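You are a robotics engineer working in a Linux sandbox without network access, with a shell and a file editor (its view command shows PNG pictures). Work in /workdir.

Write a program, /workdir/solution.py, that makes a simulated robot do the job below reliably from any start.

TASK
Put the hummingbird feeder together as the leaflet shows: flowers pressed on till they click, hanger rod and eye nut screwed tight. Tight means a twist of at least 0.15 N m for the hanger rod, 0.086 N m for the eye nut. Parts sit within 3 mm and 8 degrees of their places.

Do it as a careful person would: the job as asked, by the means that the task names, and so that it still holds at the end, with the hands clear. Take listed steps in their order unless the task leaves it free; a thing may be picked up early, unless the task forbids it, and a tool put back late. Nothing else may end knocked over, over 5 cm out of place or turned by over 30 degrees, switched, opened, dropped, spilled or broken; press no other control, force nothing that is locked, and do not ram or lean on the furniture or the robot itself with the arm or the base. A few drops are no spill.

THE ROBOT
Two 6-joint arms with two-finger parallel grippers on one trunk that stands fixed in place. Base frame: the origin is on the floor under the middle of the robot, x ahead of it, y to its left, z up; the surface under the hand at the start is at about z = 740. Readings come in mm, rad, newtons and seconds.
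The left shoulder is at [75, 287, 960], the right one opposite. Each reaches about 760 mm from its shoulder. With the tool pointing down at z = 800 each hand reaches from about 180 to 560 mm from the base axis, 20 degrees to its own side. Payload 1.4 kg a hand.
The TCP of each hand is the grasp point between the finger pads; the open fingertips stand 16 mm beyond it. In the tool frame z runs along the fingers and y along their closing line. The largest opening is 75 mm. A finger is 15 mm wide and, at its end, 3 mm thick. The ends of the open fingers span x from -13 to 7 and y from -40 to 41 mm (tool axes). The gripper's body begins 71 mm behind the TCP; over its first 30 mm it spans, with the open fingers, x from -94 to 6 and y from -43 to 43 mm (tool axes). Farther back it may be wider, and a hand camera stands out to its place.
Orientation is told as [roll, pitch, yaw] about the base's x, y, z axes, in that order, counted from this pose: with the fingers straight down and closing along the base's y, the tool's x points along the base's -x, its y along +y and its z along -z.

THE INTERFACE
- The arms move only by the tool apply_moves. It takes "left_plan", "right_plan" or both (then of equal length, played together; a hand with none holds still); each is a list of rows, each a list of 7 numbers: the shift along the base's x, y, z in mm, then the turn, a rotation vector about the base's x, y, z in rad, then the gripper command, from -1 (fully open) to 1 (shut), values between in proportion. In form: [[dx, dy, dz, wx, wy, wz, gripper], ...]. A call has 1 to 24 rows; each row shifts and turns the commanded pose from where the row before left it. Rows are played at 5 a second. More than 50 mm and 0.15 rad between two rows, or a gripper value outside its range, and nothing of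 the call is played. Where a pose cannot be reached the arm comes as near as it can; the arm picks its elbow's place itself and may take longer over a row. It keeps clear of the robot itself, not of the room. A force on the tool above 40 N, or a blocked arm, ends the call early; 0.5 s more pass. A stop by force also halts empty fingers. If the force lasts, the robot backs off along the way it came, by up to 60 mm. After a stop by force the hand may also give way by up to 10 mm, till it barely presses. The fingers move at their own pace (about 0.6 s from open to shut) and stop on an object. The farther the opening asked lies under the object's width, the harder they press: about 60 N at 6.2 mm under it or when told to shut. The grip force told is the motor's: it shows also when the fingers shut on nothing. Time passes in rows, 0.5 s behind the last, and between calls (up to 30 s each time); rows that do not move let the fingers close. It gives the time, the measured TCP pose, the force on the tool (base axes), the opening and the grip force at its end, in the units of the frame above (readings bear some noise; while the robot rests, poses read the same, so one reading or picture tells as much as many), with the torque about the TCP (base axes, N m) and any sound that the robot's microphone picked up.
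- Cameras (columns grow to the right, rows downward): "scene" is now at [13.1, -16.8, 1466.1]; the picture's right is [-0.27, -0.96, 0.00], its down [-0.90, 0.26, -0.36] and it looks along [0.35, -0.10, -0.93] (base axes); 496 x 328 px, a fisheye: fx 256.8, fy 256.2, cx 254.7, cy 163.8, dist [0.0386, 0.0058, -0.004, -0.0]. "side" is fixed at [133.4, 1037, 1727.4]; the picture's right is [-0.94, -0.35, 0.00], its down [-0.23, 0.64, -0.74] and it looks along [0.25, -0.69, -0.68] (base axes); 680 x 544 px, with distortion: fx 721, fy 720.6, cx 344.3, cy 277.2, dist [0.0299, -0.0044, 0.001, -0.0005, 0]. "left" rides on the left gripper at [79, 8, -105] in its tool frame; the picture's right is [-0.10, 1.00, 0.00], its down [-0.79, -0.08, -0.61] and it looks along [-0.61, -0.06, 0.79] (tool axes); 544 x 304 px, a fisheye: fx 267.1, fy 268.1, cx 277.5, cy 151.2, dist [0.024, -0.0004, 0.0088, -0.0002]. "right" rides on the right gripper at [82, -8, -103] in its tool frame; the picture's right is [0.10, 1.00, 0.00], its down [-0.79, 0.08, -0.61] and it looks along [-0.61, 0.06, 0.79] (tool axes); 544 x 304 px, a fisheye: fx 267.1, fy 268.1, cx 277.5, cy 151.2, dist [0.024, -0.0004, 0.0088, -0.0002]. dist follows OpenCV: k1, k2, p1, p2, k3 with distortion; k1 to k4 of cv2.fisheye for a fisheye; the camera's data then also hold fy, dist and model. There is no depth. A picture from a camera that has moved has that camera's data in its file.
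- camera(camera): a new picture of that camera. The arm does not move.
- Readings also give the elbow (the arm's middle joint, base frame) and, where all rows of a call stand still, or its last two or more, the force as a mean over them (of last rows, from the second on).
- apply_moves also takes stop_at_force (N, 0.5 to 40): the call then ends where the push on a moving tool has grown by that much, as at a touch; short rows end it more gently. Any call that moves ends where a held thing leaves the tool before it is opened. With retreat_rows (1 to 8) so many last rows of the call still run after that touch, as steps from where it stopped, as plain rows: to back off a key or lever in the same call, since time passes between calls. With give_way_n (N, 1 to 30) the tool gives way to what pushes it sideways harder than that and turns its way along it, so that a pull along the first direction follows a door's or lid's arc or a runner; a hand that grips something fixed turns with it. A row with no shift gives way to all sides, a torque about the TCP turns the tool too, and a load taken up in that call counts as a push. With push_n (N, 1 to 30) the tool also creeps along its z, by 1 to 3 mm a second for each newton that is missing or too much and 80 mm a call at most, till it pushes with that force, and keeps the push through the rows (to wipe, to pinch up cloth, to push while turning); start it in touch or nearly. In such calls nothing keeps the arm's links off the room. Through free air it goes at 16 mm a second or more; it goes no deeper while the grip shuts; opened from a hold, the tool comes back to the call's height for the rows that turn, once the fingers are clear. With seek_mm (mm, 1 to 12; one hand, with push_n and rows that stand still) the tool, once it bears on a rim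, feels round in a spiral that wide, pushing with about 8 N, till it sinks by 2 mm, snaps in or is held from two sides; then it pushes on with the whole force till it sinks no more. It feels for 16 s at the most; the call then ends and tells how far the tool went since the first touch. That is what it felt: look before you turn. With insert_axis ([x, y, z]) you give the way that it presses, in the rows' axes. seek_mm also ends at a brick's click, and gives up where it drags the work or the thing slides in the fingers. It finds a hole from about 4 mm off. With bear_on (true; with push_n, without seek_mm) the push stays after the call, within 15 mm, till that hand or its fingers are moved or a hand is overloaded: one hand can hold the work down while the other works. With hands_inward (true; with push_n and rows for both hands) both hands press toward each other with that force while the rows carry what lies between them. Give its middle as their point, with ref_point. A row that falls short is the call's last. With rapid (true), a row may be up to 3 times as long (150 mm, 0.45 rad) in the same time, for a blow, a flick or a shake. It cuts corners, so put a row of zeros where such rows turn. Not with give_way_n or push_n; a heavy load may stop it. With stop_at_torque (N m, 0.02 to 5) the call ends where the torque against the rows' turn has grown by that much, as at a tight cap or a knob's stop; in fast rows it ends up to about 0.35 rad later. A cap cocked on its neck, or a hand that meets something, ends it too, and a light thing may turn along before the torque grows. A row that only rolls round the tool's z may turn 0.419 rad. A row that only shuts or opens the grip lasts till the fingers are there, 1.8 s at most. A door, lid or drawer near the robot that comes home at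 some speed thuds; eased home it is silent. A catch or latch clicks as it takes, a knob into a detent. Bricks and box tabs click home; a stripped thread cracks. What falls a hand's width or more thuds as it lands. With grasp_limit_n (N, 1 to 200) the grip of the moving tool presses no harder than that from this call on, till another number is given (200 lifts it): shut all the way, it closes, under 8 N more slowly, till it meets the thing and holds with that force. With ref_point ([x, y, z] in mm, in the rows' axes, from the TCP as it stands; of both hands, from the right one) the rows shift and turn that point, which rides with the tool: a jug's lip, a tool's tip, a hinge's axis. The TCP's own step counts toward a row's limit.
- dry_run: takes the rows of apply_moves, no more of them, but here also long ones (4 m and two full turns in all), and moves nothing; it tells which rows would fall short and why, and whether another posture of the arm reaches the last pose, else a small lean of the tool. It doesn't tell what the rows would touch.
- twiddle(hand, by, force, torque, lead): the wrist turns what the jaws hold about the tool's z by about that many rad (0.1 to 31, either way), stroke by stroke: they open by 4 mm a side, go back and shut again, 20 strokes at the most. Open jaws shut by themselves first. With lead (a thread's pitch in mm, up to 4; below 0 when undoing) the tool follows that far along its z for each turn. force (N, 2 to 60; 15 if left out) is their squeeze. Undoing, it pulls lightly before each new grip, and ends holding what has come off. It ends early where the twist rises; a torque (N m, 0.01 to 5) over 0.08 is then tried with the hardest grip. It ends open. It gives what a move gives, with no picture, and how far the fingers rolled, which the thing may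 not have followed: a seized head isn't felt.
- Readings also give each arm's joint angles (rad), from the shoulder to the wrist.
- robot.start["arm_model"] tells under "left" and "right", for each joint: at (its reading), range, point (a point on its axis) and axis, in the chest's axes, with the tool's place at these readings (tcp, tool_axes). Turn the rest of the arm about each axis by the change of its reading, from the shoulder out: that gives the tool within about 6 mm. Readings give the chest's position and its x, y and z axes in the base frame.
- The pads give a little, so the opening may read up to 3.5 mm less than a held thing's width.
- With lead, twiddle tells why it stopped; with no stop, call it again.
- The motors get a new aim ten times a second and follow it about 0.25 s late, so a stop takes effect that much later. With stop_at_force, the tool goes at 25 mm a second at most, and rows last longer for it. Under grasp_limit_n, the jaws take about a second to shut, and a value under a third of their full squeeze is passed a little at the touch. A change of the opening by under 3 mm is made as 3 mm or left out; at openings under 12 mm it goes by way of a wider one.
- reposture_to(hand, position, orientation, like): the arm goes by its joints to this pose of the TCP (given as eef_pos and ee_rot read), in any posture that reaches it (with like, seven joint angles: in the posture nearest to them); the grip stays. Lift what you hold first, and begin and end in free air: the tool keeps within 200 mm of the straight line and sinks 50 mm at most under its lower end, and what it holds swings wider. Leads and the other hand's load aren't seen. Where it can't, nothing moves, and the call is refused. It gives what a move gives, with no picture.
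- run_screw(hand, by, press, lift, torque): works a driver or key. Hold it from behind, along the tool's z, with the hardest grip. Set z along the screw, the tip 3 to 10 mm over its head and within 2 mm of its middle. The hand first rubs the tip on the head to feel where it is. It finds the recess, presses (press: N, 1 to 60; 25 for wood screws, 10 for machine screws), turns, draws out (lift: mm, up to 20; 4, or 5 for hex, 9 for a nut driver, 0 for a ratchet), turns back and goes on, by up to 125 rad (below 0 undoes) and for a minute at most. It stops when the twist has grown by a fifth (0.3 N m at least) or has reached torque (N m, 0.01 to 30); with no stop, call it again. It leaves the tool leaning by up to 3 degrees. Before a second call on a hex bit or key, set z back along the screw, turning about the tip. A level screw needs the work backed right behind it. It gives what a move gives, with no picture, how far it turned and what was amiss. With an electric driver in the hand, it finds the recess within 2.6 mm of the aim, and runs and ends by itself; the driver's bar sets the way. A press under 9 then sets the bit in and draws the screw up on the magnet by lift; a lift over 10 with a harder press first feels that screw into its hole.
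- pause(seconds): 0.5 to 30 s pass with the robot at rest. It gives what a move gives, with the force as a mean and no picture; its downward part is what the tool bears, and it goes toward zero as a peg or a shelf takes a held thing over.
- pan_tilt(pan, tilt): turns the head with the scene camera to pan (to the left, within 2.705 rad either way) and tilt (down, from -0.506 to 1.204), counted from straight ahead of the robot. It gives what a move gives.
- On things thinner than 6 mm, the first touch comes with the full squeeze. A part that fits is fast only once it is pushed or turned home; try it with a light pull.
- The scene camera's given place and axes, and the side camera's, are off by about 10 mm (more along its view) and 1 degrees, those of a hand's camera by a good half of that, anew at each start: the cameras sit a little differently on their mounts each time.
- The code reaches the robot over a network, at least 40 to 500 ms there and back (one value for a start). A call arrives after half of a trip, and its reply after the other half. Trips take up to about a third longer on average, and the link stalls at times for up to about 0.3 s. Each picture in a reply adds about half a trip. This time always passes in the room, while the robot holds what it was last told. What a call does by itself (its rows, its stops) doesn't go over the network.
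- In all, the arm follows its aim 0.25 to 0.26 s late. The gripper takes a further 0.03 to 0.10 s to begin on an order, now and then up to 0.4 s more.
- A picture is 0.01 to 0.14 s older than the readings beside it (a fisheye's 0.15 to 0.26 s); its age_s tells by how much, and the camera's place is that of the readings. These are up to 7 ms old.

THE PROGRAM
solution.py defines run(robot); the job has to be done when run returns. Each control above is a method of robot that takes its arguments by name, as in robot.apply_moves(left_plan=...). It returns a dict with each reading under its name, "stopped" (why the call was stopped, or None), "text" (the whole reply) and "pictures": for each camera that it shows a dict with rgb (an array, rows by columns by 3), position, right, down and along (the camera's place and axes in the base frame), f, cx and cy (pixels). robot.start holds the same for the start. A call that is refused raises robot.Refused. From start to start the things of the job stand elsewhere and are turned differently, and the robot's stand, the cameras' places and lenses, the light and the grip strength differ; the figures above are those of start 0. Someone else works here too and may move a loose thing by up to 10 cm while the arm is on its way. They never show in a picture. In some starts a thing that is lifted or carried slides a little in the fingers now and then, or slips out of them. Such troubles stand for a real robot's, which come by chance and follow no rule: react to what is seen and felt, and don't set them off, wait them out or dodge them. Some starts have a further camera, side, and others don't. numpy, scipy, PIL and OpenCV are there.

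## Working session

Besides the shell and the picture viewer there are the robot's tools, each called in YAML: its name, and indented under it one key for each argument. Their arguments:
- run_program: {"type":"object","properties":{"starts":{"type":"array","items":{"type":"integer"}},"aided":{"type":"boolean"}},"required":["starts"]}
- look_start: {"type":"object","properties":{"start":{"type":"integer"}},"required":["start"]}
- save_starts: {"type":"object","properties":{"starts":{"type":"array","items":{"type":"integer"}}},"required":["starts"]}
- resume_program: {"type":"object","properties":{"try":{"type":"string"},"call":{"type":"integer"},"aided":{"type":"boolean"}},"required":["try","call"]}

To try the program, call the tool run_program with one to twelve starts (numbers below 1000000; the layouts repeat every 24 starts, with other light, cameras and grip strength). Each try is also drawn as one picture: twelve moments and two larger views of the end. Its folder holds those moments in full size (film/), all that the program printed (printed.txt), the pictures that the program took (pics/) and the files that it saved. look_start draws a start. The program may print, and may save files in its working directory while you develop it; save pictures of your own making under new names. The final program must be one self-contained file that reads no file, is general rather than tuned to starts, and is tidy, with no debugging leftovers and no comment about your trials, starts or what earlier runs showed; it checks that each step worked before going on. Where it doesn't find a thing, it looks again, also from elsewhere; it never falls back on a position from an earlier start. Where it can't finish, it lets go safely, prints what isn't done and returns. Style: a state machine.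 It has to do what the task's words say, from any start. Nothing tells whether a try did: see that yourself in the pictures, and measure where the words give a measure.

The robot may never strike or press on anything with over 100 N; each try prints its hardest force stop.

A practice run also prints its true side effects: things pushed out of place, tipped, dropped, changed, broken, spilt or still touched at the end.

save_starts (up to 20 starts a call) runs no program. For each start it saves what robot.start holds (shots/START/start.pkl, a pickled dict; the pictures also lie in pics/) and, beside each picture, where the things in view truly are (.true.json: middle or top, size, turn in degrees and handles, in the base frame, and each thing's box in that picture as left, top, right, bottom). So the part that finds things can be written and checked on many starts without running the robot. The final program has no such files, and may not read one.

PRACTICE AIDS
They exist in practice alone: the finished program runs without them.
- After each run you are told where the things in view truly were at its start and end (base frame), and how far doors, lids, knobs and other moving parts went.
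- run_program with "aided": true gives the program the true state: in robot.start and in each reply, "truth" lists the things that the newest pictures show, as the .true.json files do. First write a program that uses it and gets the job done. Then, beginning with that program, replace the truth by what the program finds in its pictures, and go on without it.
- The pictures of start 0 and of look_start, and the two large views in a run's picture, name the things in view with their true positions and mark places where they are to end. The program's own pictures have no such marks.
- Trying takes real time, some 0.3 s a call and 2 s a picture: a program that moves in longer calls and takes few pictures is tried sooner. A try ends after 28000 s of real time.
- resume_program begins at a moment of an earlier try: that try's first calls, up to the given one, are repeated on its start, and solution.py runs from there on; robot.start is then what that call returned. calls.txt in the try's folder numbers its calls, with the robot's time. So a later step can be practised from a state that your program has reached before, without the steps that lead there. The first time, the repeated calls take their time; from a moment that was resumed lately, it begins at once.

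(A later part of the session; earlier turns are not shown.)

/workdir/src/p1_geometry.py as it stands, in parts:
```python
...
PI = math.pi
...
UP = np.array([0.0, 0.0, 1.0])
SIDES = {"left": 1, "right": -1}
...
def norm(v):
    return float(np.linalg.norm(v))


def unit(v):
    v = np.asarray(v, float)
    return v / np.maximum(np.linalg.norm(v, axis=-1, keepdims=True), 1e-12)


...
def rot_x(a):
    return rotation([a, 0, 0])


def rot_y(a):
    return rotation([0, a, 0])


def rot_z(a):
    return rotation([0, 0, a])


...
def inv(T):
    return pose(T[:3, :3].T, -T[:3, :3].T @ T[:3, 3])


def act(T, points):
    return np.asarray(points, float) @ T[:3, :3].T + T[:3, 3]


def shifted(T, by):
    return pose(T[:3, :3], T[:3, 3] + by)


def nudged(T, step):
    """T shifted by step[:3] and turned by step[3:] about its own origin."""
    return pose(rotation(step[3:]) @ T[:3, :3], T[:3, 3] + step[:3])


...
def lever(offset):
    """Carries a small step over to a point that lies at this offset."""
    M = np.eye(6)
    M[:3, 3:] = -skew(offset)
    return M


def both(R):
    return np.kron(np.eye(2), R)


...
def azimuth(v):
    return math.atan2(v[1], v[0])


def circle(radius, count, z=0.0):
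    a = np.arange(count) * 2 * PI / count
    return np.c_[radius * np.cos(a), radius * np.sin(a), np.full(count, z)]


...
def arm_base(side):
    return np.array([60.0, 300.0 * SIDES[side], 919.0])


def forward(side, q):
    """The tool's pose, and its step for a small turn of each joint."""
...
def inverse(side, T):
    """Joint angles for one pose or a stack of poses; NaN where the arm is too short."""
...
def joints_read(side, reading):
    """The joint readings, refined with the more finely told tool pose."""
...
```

View /tmp/m.png

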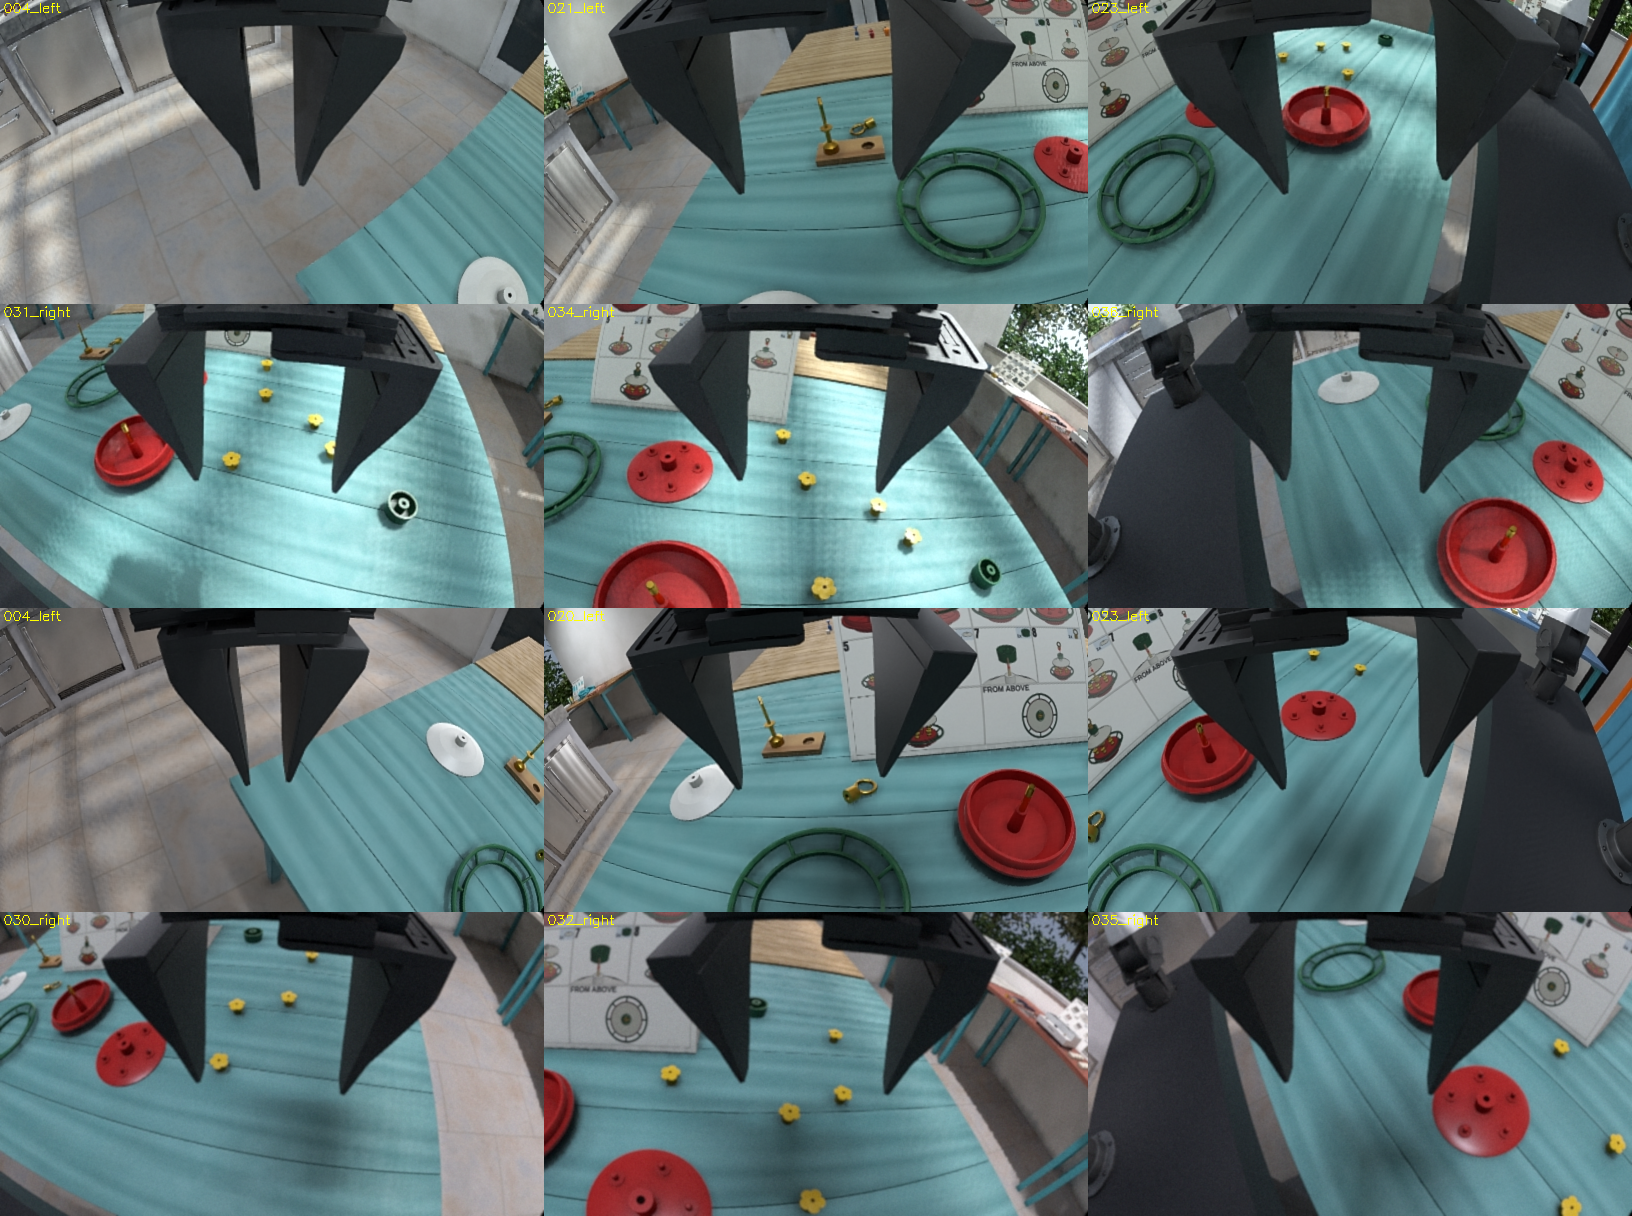

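```bash
cd /workdir; cat > src/p2_vision.py <<'E'


# ---------------------------------------------------------------- pictures

TABLE, RED, GREEN, YELLOW, BRASS, WHITE, WOOD, BLACK = range(8)
# Mean and spread of log(R / G), log(G / B) and log(G), each relative to the table's colour.
COLOURS = np.float32([
    [[0.0, 0.0, -0.05], [0.12, 0.07, 0.35]], [[1.5, 0.0, -1.1], [0.4, 0.17, 0.5]],
    [[-0.1, 0.33, -0.65], [0.2, 0.11, 0.45]], [[0.62, 1.15, 0.0], [0.15, 0.35, 0.4]],
    [[0.68, 1.0, -0.5], [0.22, 0.35, 0.55]], [[0.45, 0.0, 0.2], [0.11, 0.08, 0.3]],
    [[0.75, 0.35, -0.25], [0.12, 0.1, 0.35]], [[0.38, 0.0, -1.15], [0.16, 0.12, 0.4]]])


def sample(image, uv):
    """Bilinear values of an image at an array of pixel positions."""
    flat = np.float32(uv).reshape(-1, 2)
    padded = np.pad(flat, ((0, 1000 - len(flat) % 1000), (0, 0))).reshape(-1, 1000, 2)
    values = cv2.remap(image, padded, None, cv2.INTER_LINEAR, borderMode=cv2.BORDER_REPLICATE)
    return values.reshape(-1, *image.shape[2:])[:len(flat)].reshape(uv.shape[:-1] + image.shape[2:])


class View:
    """A fisheye picture with the likelihood of each colour at each pixel."""

    def __init__(self, picture, table_colour):
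        self.focal = np.array([picture["f"], picture.get("fy", picture["f"])])
        self.centre = np.array([picture["cx"], picture["cy"]])
        self.dist = np.array(picture["dist"])[:4]
        self.rgb = np.float32(picture["rgb"])
        self.size = np.array(self.rgb.shape[1::-1])
        smooth = cv2.GaussianBlur(self.rgb, (0, 0), 0.6)
        logs = np.log(smooth + 8)
        some = logs[::4, ::4].reshape(-1, 3)
        teal = some[(some[:, 1] - some[:, 0] > 0.18) & (abs(some[:, 1] - some[:, 2]) < 0.16)
                    & (some[:, 1] > 4.4) & (some[:, 1] < 5.4)]
        self.table_colour = np.median(teal, 0) if len(teal) > 0.12 * len(some) else table_colour
        logs -= self.table_colour
        tint = np.stack([logs[..., 0] - logs[..., 1], logs[..., 1] - logs[..., 2], logs[..., 1]], -1)
        odds = np.stack([-0.5 * (((tint - mean) / spread) ** 2).sum(-1) - np.log(spread.prod())
                         for mean, spread in COLOURS])
        odds = np.exp(0.6 * (odds - odds.max(0)))
        self.colour = np.float32(odds / odds.sum(0))
        self.colour[YELLOW] = self.colour[BRASS] = self.colour[YELLOW] + self.colour[BRASS]
        self.brightness = tint[..., 2]
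        self.glare = np.float32((smooth[..., 1] > 238) & (smooth[..., 2] > 170))
        self.blind = np.zeros(self.rgb.shape[:2], np.float32)

    def bend(self, angle):
        u = angle * angle
        return angle * (1 + u * (self.dist[0] + u * (self.dist[1] + u * (self.dist[2] + u * self.dist[3]))))

    def project(self, points):
        r = np.maximum(np.hypot(points[..., 0], points[..., 1]), 1e-9)
        angle = np.minimum(np.arctan2(r, points[..., 2]), 1.6)
        return points[..., :2] * (self.bend(angle) / r)[..., None] * self.focal + self.centre

    def rays(self, uv):
        m = (uv - self.centre) / self.focal
        r = np.maximum(np.linalg.norm(m, axis=-1), 1e-9)
        angles = np.linspace(0, 1.5, 600)
        angle = np.interp(r, self.bend(angles), angles)
        return np.concatenate([m * (np.sin(angle) / r)[..., None], np.cos(angle)[..., None]], -1)

    def shows(self, uv):
        return ((uv > 3) & (uv < self.size - 4)).all(-1) & (sample(self.blind, uv) < 0.1)

    def slopes(self, points, normals):
        """Pixels that each point moves along its normal for a mm of each camera coordinate."""
        uv = self.project(points)
        return np.stack([((self.project(points + 0.01 * e) - uv) * normals).sum(-1) * 100 for e in np.eye(3)], -1)


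# ---------------------------------------------------------------- shapes

class Lathe:
    """A solid of revolution from its (radius, height) profile, with the outside to the right of the profile."""

    def __init__(self, profile, colour, T=None, flush=-1):
        self.profile, self.colour, self.flush = np.array(profile, float), colour, flush
        self.T = pose() if T is None else T
        self.run = np.diff(self.profile, axis=0)
        self.length = np.linalg.norm(self.run, axis=1)
        self.normal = np.c_[self.run[:, 1], -self.run[:, 0]] / self.length[:, None]
        self.level = (self.normal * self.profile[:-1]).sum(1)
        self.face = np.cumsum(np.r_[0, (self.normal[1:] * self.normal[:-1]).sum(1) < 0.83])
        self.middle = UP * (self.profile[:, 1].min() + self.profile[:, 1].max()) / 2
        self.radius = np.hypot(self.profile[:, 0], self.profile[:, 1] - self.middle[2]).max() + 0.1

    def cast(self, eye, rays):
        """The distance along each ray to the solid, and the face that is hit."""
        depth, face = np.full(len(rays), np.inf), np.zeros(len(rays), int)
        to_middle = self.middle - eye
        near = to_middle @ to_middle - (rays @ to_middle) ** 2 < self.radius ** 2
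        if not near.any():
            return depth, face
        d = rays[near]
        a, b, c, dz = (d[:, :2] ** 2).sum(1)[:, None], (d[:, :2] @ eye[:2])[:, None], eye[:2] @ eye[:2], d[:, 2:]
        nr, nz = self.normal.T
        k = self.level - nz * eye[2]
        A, B, C = nr ** 2 * a - (nz * dz) ** 2, nr ** 2 * b + k * nz * dz, nr ** 2 * c - k * k
        root = np.sqrt(np.maximum(B * B - A * C, 0))
        A = np.where(abs(A) < 1e-12, 1e-12, A)
        best = np.inf
        for t in ((-B - root) / A, (-B + root) / A):
            r = np.sqrt(np.maximum(a * t * t + 2 * b * t + c, 0)) - self.profile[:-1, 0]
            z = eye[2] + dz * t - self.profile[:-1, 1]
            along = r * self.run[:, 0] + z * self.run[:, 1]
            hit = (t > 0) & (abs(r * nr + z * nz) < 1e-3) & (along >= 0) & (along <= self.length ** 2)
            best = np.minimum(best, np.where(hit, t, np.inf))
        depth[near], face[near] = best.min(1), self.face[best.argmin(1)]
        return depth, face

    def edges(self, eye, spacing):
        """Points on the rims and flanks that show as edges from the eye, with tangents and outward normals."""
        distance, bearing = math.hypot(eye[0], eye[1]), azimuth(eye)
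        rows = [np.zeros((0, 6))]
        closed = np.allclose(self.profile[0], self.profile[-1])
        for i, (nr, nz) in enumerate(self.normal):
            if (i or closed) and self.profile[i, 0] > 0.3:
                a = np.linspace(0, 2 * PI, max(8, int(2 * PI * self.profile[i, 0] / spacing)), endpoint=False)
                first, second = (self.normal[j, 0] * distance * np.cos(a - bearing) + self.normal[j, 1] * eye[2]
                                 > self.level[j] for j in (i - 1, i))
                a = a[(first ^ second) | (first & second & (self.normal[i - 1] @ self.normal[i] < 0.83))]
                rows.append(np.c_[np.full((len(a), 5), [i, 0, 0, *unit(self.normal[i - 1] + self.normal[i])]), a])
            rise, count = self.level[i] - nz * eye[2], int(self.length[i] / spacing + 0.5)
            if count and abs(rise) < abs(nr * distance):
                for sign in (-1, 1):
                    a = bearing + sign * math.acos(rise / (nr * distance))
                    rows += [[[i, (k + 0.5) / count, 1, nr, nz, a]] for k in range(count)]
        rows = np.vstack(rows)
        i, cos, sin = rows[:, 0].astype(int), np.cos(rows[:, 5]), np.sin(rows[:, 5])
        points, flanks, normals = (np.c_[v[:, 0] * cos, v[:, 0] * sin, v[:, 1]] for v in (
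            self.profile[i] + self.run[i] * rows[:, 1:2], unit(self.run[i]), rows[:, 3:5]))
        return points, np.where(rows[:, 2:3] > 0, flanks, np.c_[-sin, cos, 0 * cos]), normals


def cast(solids, rays):
    """Depth, colour and face of the nearest of the (lathe, pose in the camera) pairs along each ray."""
    depth, colour, face = np.full(len(rays), np.inf), np.full(len(rays), -1), np.full(len(rays), -1)
    for k, (lathe, T) in enumerate(solids):
        d, f = lathe.cast(inv(T)[:3, 3], rays @ T[:3, :3])
        nearer = d < depth
        depth[nearer], colour[nearer] = d[nearer], lathe.colour
        face[nearer] = np.where(f[nearer] == lathe.flush, 9999, f[nearer] + 20 * k)
    return depth, colour, face


def placed(shape, T):
    return [(lathe, T @ lathe.T) for lathe in shape]


class Outline:
    """Points on the visible edges of a thing, in its own frame, with the colours due on either side."""

    def __init__(self, points, normals, inner, outer, trust):
        self.points, self.normals, self.inner, self.outer, self.trust = points, normals, inner, outer, trust
        golden = np.isin(inner, (YELLOW, BRASS)) & np.isin(outer, (YELLOW, BRASS))
        self.border = (inner != outer) & ~golden

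    def only(self, keep):
        return Outline(self.points[keep], self.normals[keep], self.inner[keep], self.outer[keep], self.trust[keep])

    def colour_at(self, images, uv):
        """The likelihood of each point's own colour at its row of pixel positions."""
        values = np.zeros(uv.shape[:-1], np.float32)
        for colour in np.unique(self.inner):
            values[self.inner == colour] = sample(images[colour], uv[self.inner == colour])
        return values


def outline(view, shape, T, others, spacing):
    """The outline of a shape at pose T in the camera, among other solids that may hide it."""
    own = placed(shape, T)
    rows = []
    for lathe, M in own:
        if lathe.colour != WOOD:
            points, tangents, normals = lathe.edges(inv(M)[:3, 3], spacing)
            rows.append(np.c_[act(M, points), tangents @ M[:3, :3].T, normals @ M[:3, :3].T])
    rows = np.vstack(rows)
    rows = rows[view.shows(view.project(rows[:, :3]))]
    lifted = rows[:, :3] + 0.05 * rows[:, 6:]
    rows = rows[cast(own + others, unit(lifted))[0] > np.linalg.norm(lifted, axis=1) - 0.3]
    uv = view.project(rows[:, :3])
    n = unit(view.project(rows[:, :3] + 0.1 * rows[:, 3:6]) - uv)[:, ::-1] * [-1, 1]
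    probes = view.rays(np.vstack([uv + k * n for k in (-2.2, -0.25, 0.25, 2.2)]))
    depth, colour, face = (v.reshape(4, -1) for v in cast(own + others, probes))
    clean = (face[0] == face[1]) & (face[2] == face[3])
    thin = (colour[1] != colour[2]) & (colour[0] == colour[3])
    keep = np.where(colour[1] == colour[2], clean & (face[1] != face[2]),
                    thin | (colour[0] == colour[1]) & (colour[3] == colour[2]))
    flip = depth[1] > depth[2]
    n[flip] *= -1
    inner, outer = np.where(flip, colour[2], colour[1]), np.where(flip, colour[1], colour[2])
    trust = np.where(thin, 0.1, np.where(clean, 1, 0.3))
    return Outline(act(inv(T), rows[:, :3]), n, inner, outer, trust).only(keep & (inner >= 0) & (inner != WOOD))


# ---------------------------------------------------------------- fitting outlines to a picture

def find_edges(view, line, uv, reach):
    """How far along its normal the picture's edge lies from each outline point, and how clear it is (0 to 1)."""
    s = np.arange(-int(2 * reach) - 6, int(2 * reach) + 7) * 0.5
    probes = uv[:, None] + line.normals[:, None] * s[:, None]
    along = 0.8 * (line.normals[:, ::-1] * [1, -1])[:, None]
    rgb = sum(sample(view.rgb, probes + k * along) for k in (-1, 0, 1)) / 3
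    slope, contrast = np.zeros((2, *probes.shape[:2]))
    slope[:, 2:-2] = np.linalg.norm(rgb[:, 4:] - rgb[:, :-4] + rgb[:, 3:-1] - rgb[:, 1:-3], axis=2) / 3
    own = line.colour_at(view.colour, probes)
    inside = np.maximum(own[:, :-6], own[:, 2:-4])
    contrast[:, 3:-3] = np.where(line.border[:, None], inside - own[:, 6:], np.minimum(own[:, :-6], own[:, 6:]))
    peak = (slope >= np.roll(slope, 1, 1)) & (slope > np.roll(slope, -1, 1)) & (abs(s) <= reach) & (slope > 2.5)
    clear = peak * np.clip(contrast, 0, 1) * slope / (slope + 8)
    i, j = np.arange(len(uv)), np.clip((clear / (1 + (s / reach) ** 2)).argmax(1), 1, len(s) - 2)
    before, top, after = slope[i, j - 1], slope[i, j], slope[i, j + 1]
    offset = s[j] + 0.25 * np.clip((before - after) / np.minimum(before - 2 * top + after, -1e-6), -1, 1)
    return offset, np.where(clear[i, j] > 0.12, clear[i, j], 0)


def edge_jacobian(view, line, T):
    """Pixels that each outline point moves along its normal for a step of the thing."""
    points = act(T, line.points)
    slopes = view.slopes(points, line.normals)
    return np.c_[slopes, np.cross(points - T[:3, 3], slopes)]


def align(view, line, T, covariance):
    """Slides an outline through the two ways in which its picture is least certain.

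    Returns the best step, the colour contrast there, and the doubt in pixels that is left.
    """
    line = line.only(line.border)
    line = line.only(slice(None, None, len(line.points) // 120 + 1))
    values, vectors = np.linalg.eigh(covariance)
    root = vectors * np.sqrt(np.maximum(values, 0))
    _, pixels, ways = np.linalg.svd(edge_jacobian(view, line, T) @ root / math.sqrt(len(line.points) / 2),
                                    full_matrices=False)
    stride = max(1.2, pixels[0] / 8)
    axes = [np.arange(-n, n + 1) * stride / max(p, 1e-6) for p in pixels[:2] for n in [int(3.2 * p / stride)]]
    grid = np.stack(np.meshgrid(*axes), -1).reshape(-1, 2)
    steps = grid @ ways[:2] @ root.T
    points = act(T, line.points)[:, None]
    uv = view.project(points + steps[:, :3] + np.cross(steps[:, 3:], points - T[:3, 3]))
    images = {c: cv2.GaussianBlur(view.colour[c], (0, 0), 0.5 * stride) for c in np.unique(line.inner)}
    n = line.normals[:, None] * max(stride, 1.5)
    inside = np.maximum(line.colour_at(images, uv - n), line.colour_at(images, uv - n / 2))
    contrast = ((inside - line.colour_at(images, uv + 1.3 * n)) * view.shows(uv)).mean(0)
    best = np.argmax(contrast - 0.008 * (grid ** 2).sum(1))
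    return steps[best], contrast[best], max(stride, pixels[2])


class Fit:
    """The pose of a thing in a picture, as a step from the expected pose, and the evidence for it."""

    def __init__(self, view, trace, T, covariance):
        self.step, self.score, self.count, self.surprise = np.zeros(6), 0.0, 0, 0.0
        self.line = trace(T)
        if self.line.border.sum() < 10:
            return
        prior = np.linalg.inv(covariance + np.diag([1e-3] * 3 + [1e-8] * 3))
        self.step, _, doubt = align(view, self.line, T, covariance)
        reaches = [r for r in (7, 5, 3.5) if r < 2 + 2 * doubt] + [2.2, 1.6]
        for reach in reaches:
            now = nudged(T, self.step)
            if reach in (reaches[0], 2.2):
                self.line = trace(now)
            if self.line.border.sum() < 10:
                self.count = self.score = 0
                return
            self.improve(view, now, prior, reach)
        self.surprise = math.sqrt(self.step @ prior @ self.step)

    def improve(self, view, now, prior, reach):
        line = self.line
        uv = view.project(act(now, line.points))
        offset, clear = find_edges(view, line, uv, reach)
        weight = clear * line.trust * np.where(line.border, 1, 0.6 * (reach < 3)) / 0.3 ** 2
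        weight *= min(1, 60 / max(1, (line.trust * (clear > 0)).sum()))
        # Three further unknowns take up what all edges share: a swelling and a shift of the picture.
        J = np.c_[edge_jacobian(view, line, now), line.border, line.normals]
        seen = offset + J[:, :6] @ self.step + 0.15 * line.border
        shared = np.diag([0] * 6 + [1 / 0.25 ** 2, 1 / 0.12 ** 2, 1 / 0.12 ** 2])
        x = np.r_[self.step, 0, 0, 0]
        for _ in range(4):
            w = weight / (1 + ((seen - J @ x) / (0.3 * reach)) ** 2)
            info, pull = (J.T * w) @ J + shared, J.T @ (w * seen)
            x = np.linalg.solve(info + np.pad(prior, (0, 3)), pull)
        self.step = x[:6]
        gain = info[:6, 6:] @ np.linalg.inv(info[6:, 6:])
        self.info, self.pull = info[:6, :6] - gain @ info[6:, :6], pull[:6] - gain @ pull[6:]
        self.matched = (clear > 0) * np.exp(-0.5 * ((seen - J @ x) / 0.8) ** 2)
        counted = np.where(line.border, 1, 0.3) * np.where(self.matched > 0.3, 1, 1 - 0.8 * sample(view.glare, uv))
        self.count, self.score = int(line.border.sum()), float(self.matched @ counted / counted.sum())


# ---------------------------------------------------------------- the fingers as seen by the hand's camera

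FINGER = np.array([[-61.23, 3.03, -46.73], [-15.27, -0.04, 3.57], [-3.85, 0.1, 16.57], [6.31, 0.18, 16.7],
                   [7.34, 2.45, 15.97], [7.55, 7.19, -11.59], [8.4, 19.29, -42.97]])


def nominal_mount(side):
    along = unit([-0.609, -0.0594 * SIDES[side], 0.791])
    down = unit(np.cross(along, [-0.097 * SIDES[side], 0.995, 0]))
    return pose(np.array([np.cross(down, along), down, along]).T, [79, 7.6 * SIDES[side], -104.5])


def finger_outline(view, T, opening):
    """The outline of both fingers, for the tool at pose T in the camera."""
    points, normals = [], []
    for sign in (-1, 1):
        corners = (FINGER + [0, opening / 2, 0]) * [1, sign, 1]
        for a, b, count in zip(corners, corners[1:], (24, 5, 3, 2, 12, 14)):
            points.append(a + np.outer((np.arange(count) + 0.5) / count, b - a))
            run = view.project(act(T, points[-1] + 0.001 * (b - a))) - view.project(act(T, points[-1]))
            normals.append(unit(run)[:, ::-1] * [sign, -sign])
    points, normals = np.vstack(points), np.vstack(normals)
    return Outline(points, normals, np.full(len(points), BLACK), np.full(len(points), -1), np.ones(len(points)))


def hide_hand(view, T, opening):
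    """Marks the pixels that the fingers and the gripper's body cover."""
    corners = np.vstack([FINGER, [[9, 26, -52], [12, 33, -72], [-90, 33, -72], [-90, 3, -72]]])
    finger = np.vstack([np.linspace(a, b, 6) for a, b in zip(corners, np.roll(corners, -1, 0))]) + [0, opening / 2, 0]
    body = np.vstack([np.linspace([10, -75, -62], [10, 75, -62], 12), np.linspace([10, 75, -110], [10, -75, -110], 12)])
    for polygon in (finger, finger * [1, -1, 1], body):
        cv2.fillPoly(view.blind, [np.int32(view.project(act(T, polygon)).round())], 1)
    view.blind = cv2.dilate(view.blind, np.ones((7, 7), np.uint8))
E
cat > src/p3_parts.py <<'E'


# ---------------------------------------------------------------- the parts

class Kind:
    """What is known of a part beforehand.

    The plain shape is round; the full one has the spokes, pegs or petals, which repeat by the period.
    Each rest is a tilt about x and the height of the part's origin when it lies so on the table.
    """

    def __init__(self, name, colour, radius, height, plain, full=None, period=0.0, rests=()):
        self.name, self.colour, self.radius, self.height, self.period = name, colour, radius, height, period
        self.plain, self.full = plain, full or plain
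        self.rests = [(0.0, 0.0), *rests]
        self.middle = UP * height / 2
        self.span = math.hypot(radius, height / 2)


def ring_of(count, profile, colour, T, flush=-1):
    return [Lathe(profile, colour, pose(rot_z(2 * PI * k / count)) @ T, flush) for k in range(count)]


PEG_CIRCLE = 44.0
HOOPS = [Lathe([(66.8, 0), (71.15, 0), (71.15, 8.45), (66.8, 8.45), (66.8, 0)], GREEN),
         Lathe([(90.8, 11.4), (93.9, 11.4), (96, 13.5), (96, 17.4), (93.9, 19.5), (90.8, 19.5), (88.7, 17.4),
                (88.7, 13.5), (90.8, 11.4)], GREEN)]
SPOKES = ring_of(8, [(2.6, 0), (2.6, 22.9)], GREEN, pose(rot_y(1.06), [71, 0, 3.3]))
LID = [Lathe([(4.24, 0), (65.9, 0), (65.9, 3), (11.9, 6), (11.9, 24), (4.24, 24), (4.24, 0)], RED)]
PEGS = ring_of(5, [(8.8, 2), (8.8, 8), (3.33, 8), (3.33, 13.6), (2.5, 14.6), (0, 14.6)], RED, pose(t=[PEG_CIRCLE, 0, 0]))
CALYX = [(3.3, 6), (3.3, 0), (7.87, 0), (7.87, 9.1), (12.3, 17.45)]
PETALS = ring_of(5, [(0, 17.45), (6.28, 17.45), (6.28, 18.3), (0, 18.3)], YELLOW, pose(t=[7.28, 0, 0]), 2)
BARREL = [Lathe([(4.17, 3), (4.17, 0), (10, 0), (10, 15.2), (0, 15.2)], BRASS)]
EYE = [Lathe(circle(2.8, 12)[[*range(12), 0], :2] + [13.4, 0], BRASS, pose(rot_x(PI / 2), [0, 0, 33]))]
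ROD_SOCKET = [Lathe([(30, 0), (30, 8), (13.5, 8)], WOOD)]

DISH = Kind("dish", RED, 73, 73, [
    Lathe([(0, 0), (46.6, 0), (63, 19.5), (73, 19.8), (73, 23.7), (64.4, 23.7), (64.4, 35.6), (61.2, 35.6),
           (61.2, 20.1), (44.4, 3.9), (8.6, 3.9), (6.7, 35.8), (0, 35.8)], RED),
    Lathe([(0, 35.8), (4, 35.8), (4, 72), (3, 73), (0, 73)], BRASS)])
RING = Kind("perch ring", GREEN, 96, 19.5, HOOPS, HOOPS + SPOKES, PI / 4)
COVER = Kind("cover", RED, 66, 24, LID, LID + PEGS, 2 * PI / 5)
FLOWER = Kind("flower", YELLOW, 13.5, 18.3, [Lathe(CALYX + [(12.8, 17.5), (12.8, 18.3), (0, 18.3)], YELLOW)],
              [Lathe(CALYX + [(3.5, 17.5), (3.5, 18.4), (1.8, 18.4), (1.8, 10)], YELLOW, flush=6)] + PETALS,
              2 * PI / 5, [(PI, 18.3), (1.29, 7.56)])
ROD = Kind("hanger rod", BRASS, 13, 105, [
    Lathe([(4.2, 5), (4.2, 0), (13, 0), (13, 19.2), (3.95, 24.6), (3.95, 49.6), (9.85, 49.6), (9.85, 51.8), (2.9, 51.8),
           (2.9, 104.2), (2.1, 105), (0, 105)], BRASS)], rests=[(1.67, 14.85)])
GUARD = Kind("rain guard", WHITE, 70, 34, [
    Lathe([(3.2, 15), (68, 0), (70.1, 0), (70.1, 2.7), (44.5, 13.8), (11.9, 18.6), (11.9, 34), (3.2, 34), (3.2, 15)], WHITE)])
MOAT = Kind("ant moat", GREEN, 23, 23.2, [
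    Lathe([(3.4, 0), (20.75, 0), (22.9, 21.3), (19.7, 21.3), (18.75, 3.3), (8.07, 3.3), (8.07, 23.2), (3.4, 23.2),
           (3.4, 0)], GREEN)], rests=[(PI, 23.2), (1.47, 20.65)])
NUT = Kind("eye nut", BRASS, 16.2, 49.2, BARREL + EYE, period=PI, rests=[(1.798, 13.17)])
KIT = [DISH, RING, COVER, FLOWER, FLOWER, FLOWER, FLOWER, FLOWER, ROD, GUARD, MOAT, NUT]


class Body:
    """One part. Its pose is told in the tool's frame while a hand holds it, else in the base frame."""

    def __init__(self, kind, slot):
        self.kind, self.slot = kind, slot
        self.T = None
        self.hand = None
        self.rest = 0
        self.lost = True
        self.sure = False
        self.turn_known = False
        self.fitted = False
        self.socketed = False

    def shape(self, detailed=True):
        return (self.kind.full if detailed and self.turn_known else self.kind.plain) + ROD_SOCKET * self.socketed
E
cat > src/p4_world.py <<'E'


# ---------------------------------------------------------------- the filter

class Chain:
    """How an arm truly lies against its readings: its values are a part of the filter's state."""

    ZERO, SAG, LASH, BASE, MOUNT, PLAY, DRIFT = (slice(a, b) for a, b in itertools.pairwise((0, 6, 12, 18, 24, 30, 36, 39)))
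    SIZE = 39
    MEAN = np.r_[0, 0.02, 0, 0, 0, 0, 0, 0, 0, 0.003, 0.003, 0, -0.002, 0, 0, 0, -0.0015, -0.0013,
                 0, 0, 2.5, 0, -0.02, 0, np.zeros(15)]
    SPREAD = np.r_[[0.035] * 6, 0, 0, 0, 0.0015, 0.0015, 0.002, [0.0008] * 6, 7, 7, 6, 0.01, 0.012, 0.01,
                   [6] * 3, [0.007] * 3, 0.001, 0.001, 0.001, 0.0015, 0.0015, 0.002, [0.4] * 3]

    def __init__(self, side, q, first):
        self.side, self.q, self.slot = side, q, slice(first, first + self.SIZE)
        self.x = self.MEAN.copy()
        self.heading = np.zeros(6)

    def load(self, q):
        """To which side of its slack the hand's weight pulls each joint."""
        T, J = forward(self.side, q)
        return np.tanh(-0.015 * (lever(T[:3, :3] @ [-34, 0, -115]) @ J)[2] / 0.05)

    def offsets(self, q):
        return self.x[self.ZERO] + self.x[self.SAG] * self.load(q) + self.x[self.LASH] * self.heading + self.x[self.PLAY]

    def base(self):
        foot = pose(t=arm_base(self.side))
        return shifted(nudged(foot, self.x[self.BASE]), self.x[self.DRIFT]) @ inv(foot)

    def mount(self):
        return nudged(nominal_mount(self.side), self.x[self.MOUNT])

    def tool(self, q=None):
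        q = self.q if q is None else q
        return self.base() @ forward(self.side, q + self.offsets(q))[0]

    def joints(self, T, exact=True):
        """The readings at which the tool truly has this pose."""
        q = inverse(self.side, inv(self.base()) @ T)
        if not exact or np.isnan(q).any():
            return q - self.x[self.ZERO]
        return q - self.offsets(q - self.x[self.ZERO])

    def sensitivity(self):
        """The tool's step for a change of each value."""
        T, J = forward(self.side, self.q + self.offsets(self.q))
        return np.hstack([J, J * self.load(self.q), J * self.heading, lever(T[:3, 3] - arm_base(self.side)),
                          np.zeros((6, 6)), J, np.eye(6, 3)])


class World:
    """The estimate of the arms, the cameras and the parts, with one covariance over all of them."""

    HEAD = slice(2 * Chain.SIZE, 2 * Chain.SIZE + 6)

    def __init__(self, start):
        self.chains = {side: Chain(side, joints_read(side, start), k * Chain.SIZE) for k, side in enumerate(SIDES)}
        self.head = np.zeros(6)
        first = self.HEAD.stop
        self.bodies = [Body(kind, slice(first + 6 * k, first + 6 * k + 6)) for k, kind in enumerate(KIT)]
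        self.P = np.diag(np.r_[Chain.SPREAD, Chain.SPREAD, 9, 9, 15, [0.015] * 3, np.zeros(6 * len(KIT))] ** 2)

    def known(self):
        return [body for body in self.bodies if not body.lost]

    def pose(self, body):
        return self.chains[body.hand].tool() @ body.T if body.hand else body.T

    def rows(self, slot, block):
        S = np.zeros((6, len(self.P)))
        S[:, slot] = block
        return S

    def tool_frame(self, side):
        """A frame is a pose together with its step, in base axes, for a change of the state."""
        chain = self.chains[side]
        return chain.tool(), self.rows(chain.slot, chain.sensitivity())

    def carried_frame(self, side, T, slot):
        tool, S = self.tool_frame(side)
        R = tool[:3, :3]
        return tool @ T, lever(R @ T[:3, 3]) @ S + self.rows(slot, both(R))

    def body_frame(self, body):
        if body.hand:
            return self.carried_frame(body.hand, body.T, body.slot)
        return body.T, self.rows(body.slot, np.eye(6))

    def mount_slot(self, side):
        first = self.chains[side].slot.start
        return slice(first + Chain.MOUNT.start, first + Chain.MOUNT.stop)

    def camera_frame(self, view):
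        if view.name in SIDES:
            return self.carried_frame(view.name, self.chains[view.name].mount(), self.mount_slot(view.name))
        return view.told @ nudged(pose(), self.head), self.rows(self.HEAD, both(view.told[:3, :3]))

    @staticmethod
    def relative(frame, other):
        """The other frame as seen from the first."""
        (A, SA), (B, SB) = frame, other
        return inv(A) @ B, both(A[:3, :3].T) @ (SB - lever(B[:3, 3] - A[:3, 3]) @ SA)

    def absorb(self, H, info, pull):
        """Takes in evidence, in information form, on the step H times the state's change."""
        PH = self.P @ H.T
        gain = PH @ np.linalg.inv(np.eye(len(H)) + info @ H @ PH)
        change = gain @ pull
        self.P -= gain @ info @ PH.T
        self.P = (self.P + self.P.T) / 2
        for chain in self.chains.values():
            chain.x += change[chain.slot]
        self.head += change[self.HEAD]
        for body in self.bodies:
            if body.T is not None:
                body.T = nudged(body.T, change[body.slot])

    def absorb_fit(self, H, fit):
        bend = 0.3 * (norm(fit.step[:3]) / 20 + norm(fit.step[3:]) / 0.1) ** 2
        floor = np.diag(np.r_[[0.05 + bend] * 3, [0.002 + bend / 100] * 3] ** 2)
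        damping = np.linalg.inv(np.eye(6) + fit.info @ floor)
        self.absorb(H, damping @ fit.info, damping @ fit.pull)

    def require(self, H, step, spread):
        """Takes in that H times the state's change is this step."""
        info = np.diag(np.broadcast_to(spread, len(H)) ** -2.0)
        self.absorb(H, info, info @ step)

    def follow(self, side, q):
        """Notes new joint readings; the farther a joint went, the less is known of its play."""
        chain = self.chains[side]
        moved = q - chain.q
        chain.q = q
        chain.heading = np.clip(chain.heading + moved * (abs(moved) > 0.0008) / 0.003, -1, 1)
        travel = abs(moved) + 0.1 * abs(moved).max()
        keep = np.ones(Chain.SIZE)
        keep[Chain.PLAY], keep[Chain.DRIFT] = np.exp(-travel / 0.15), math.exp(-travel.max() / 0.3)
        chain.x *= keep
        self.P[chain.slot] *= keep[:, None]
        self.P[:, chain.slot] *= keep
        self.P[chain.slot, chain.slot] += np.diag((1 - keep ** 2) * Chain.SPREAD ** 2)

    def blur(self, bodies, spread):
        """Allows for a step that these bodies may have made together."""
        G = np.zeros((len(self.P), 6))
        for body in bodies:
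            G[body.slot] = lever(body.T[:3, 3] - bodies[0].T[:3, 3]) * spread
        self.P += G @ G.T

    def renew(self, body, T, H):
        """Gives a body a new pose whose error is H times the state's error."""
        self.P[body.slot] = H @ self.P
        self.P[:, body.slot] = self.P @ H.T
        body.T = T

    def place(self, body, T, spread):
        self.renew(body, T, np.zeros((6, len(self.P))))
        body.hand, body.lost = None, False
        self.blur([body], spread)

    def attach(self, body, side):
        self.renew(body, *self.relative(self.tool_frame(side), self.body_frame(body)))
        body.hand, body.socketed = side, False

    def detach(self, body):
        self.renew(body, *self.body_frame(body))
        body.hand = None
E
```

```text
(no output)
```

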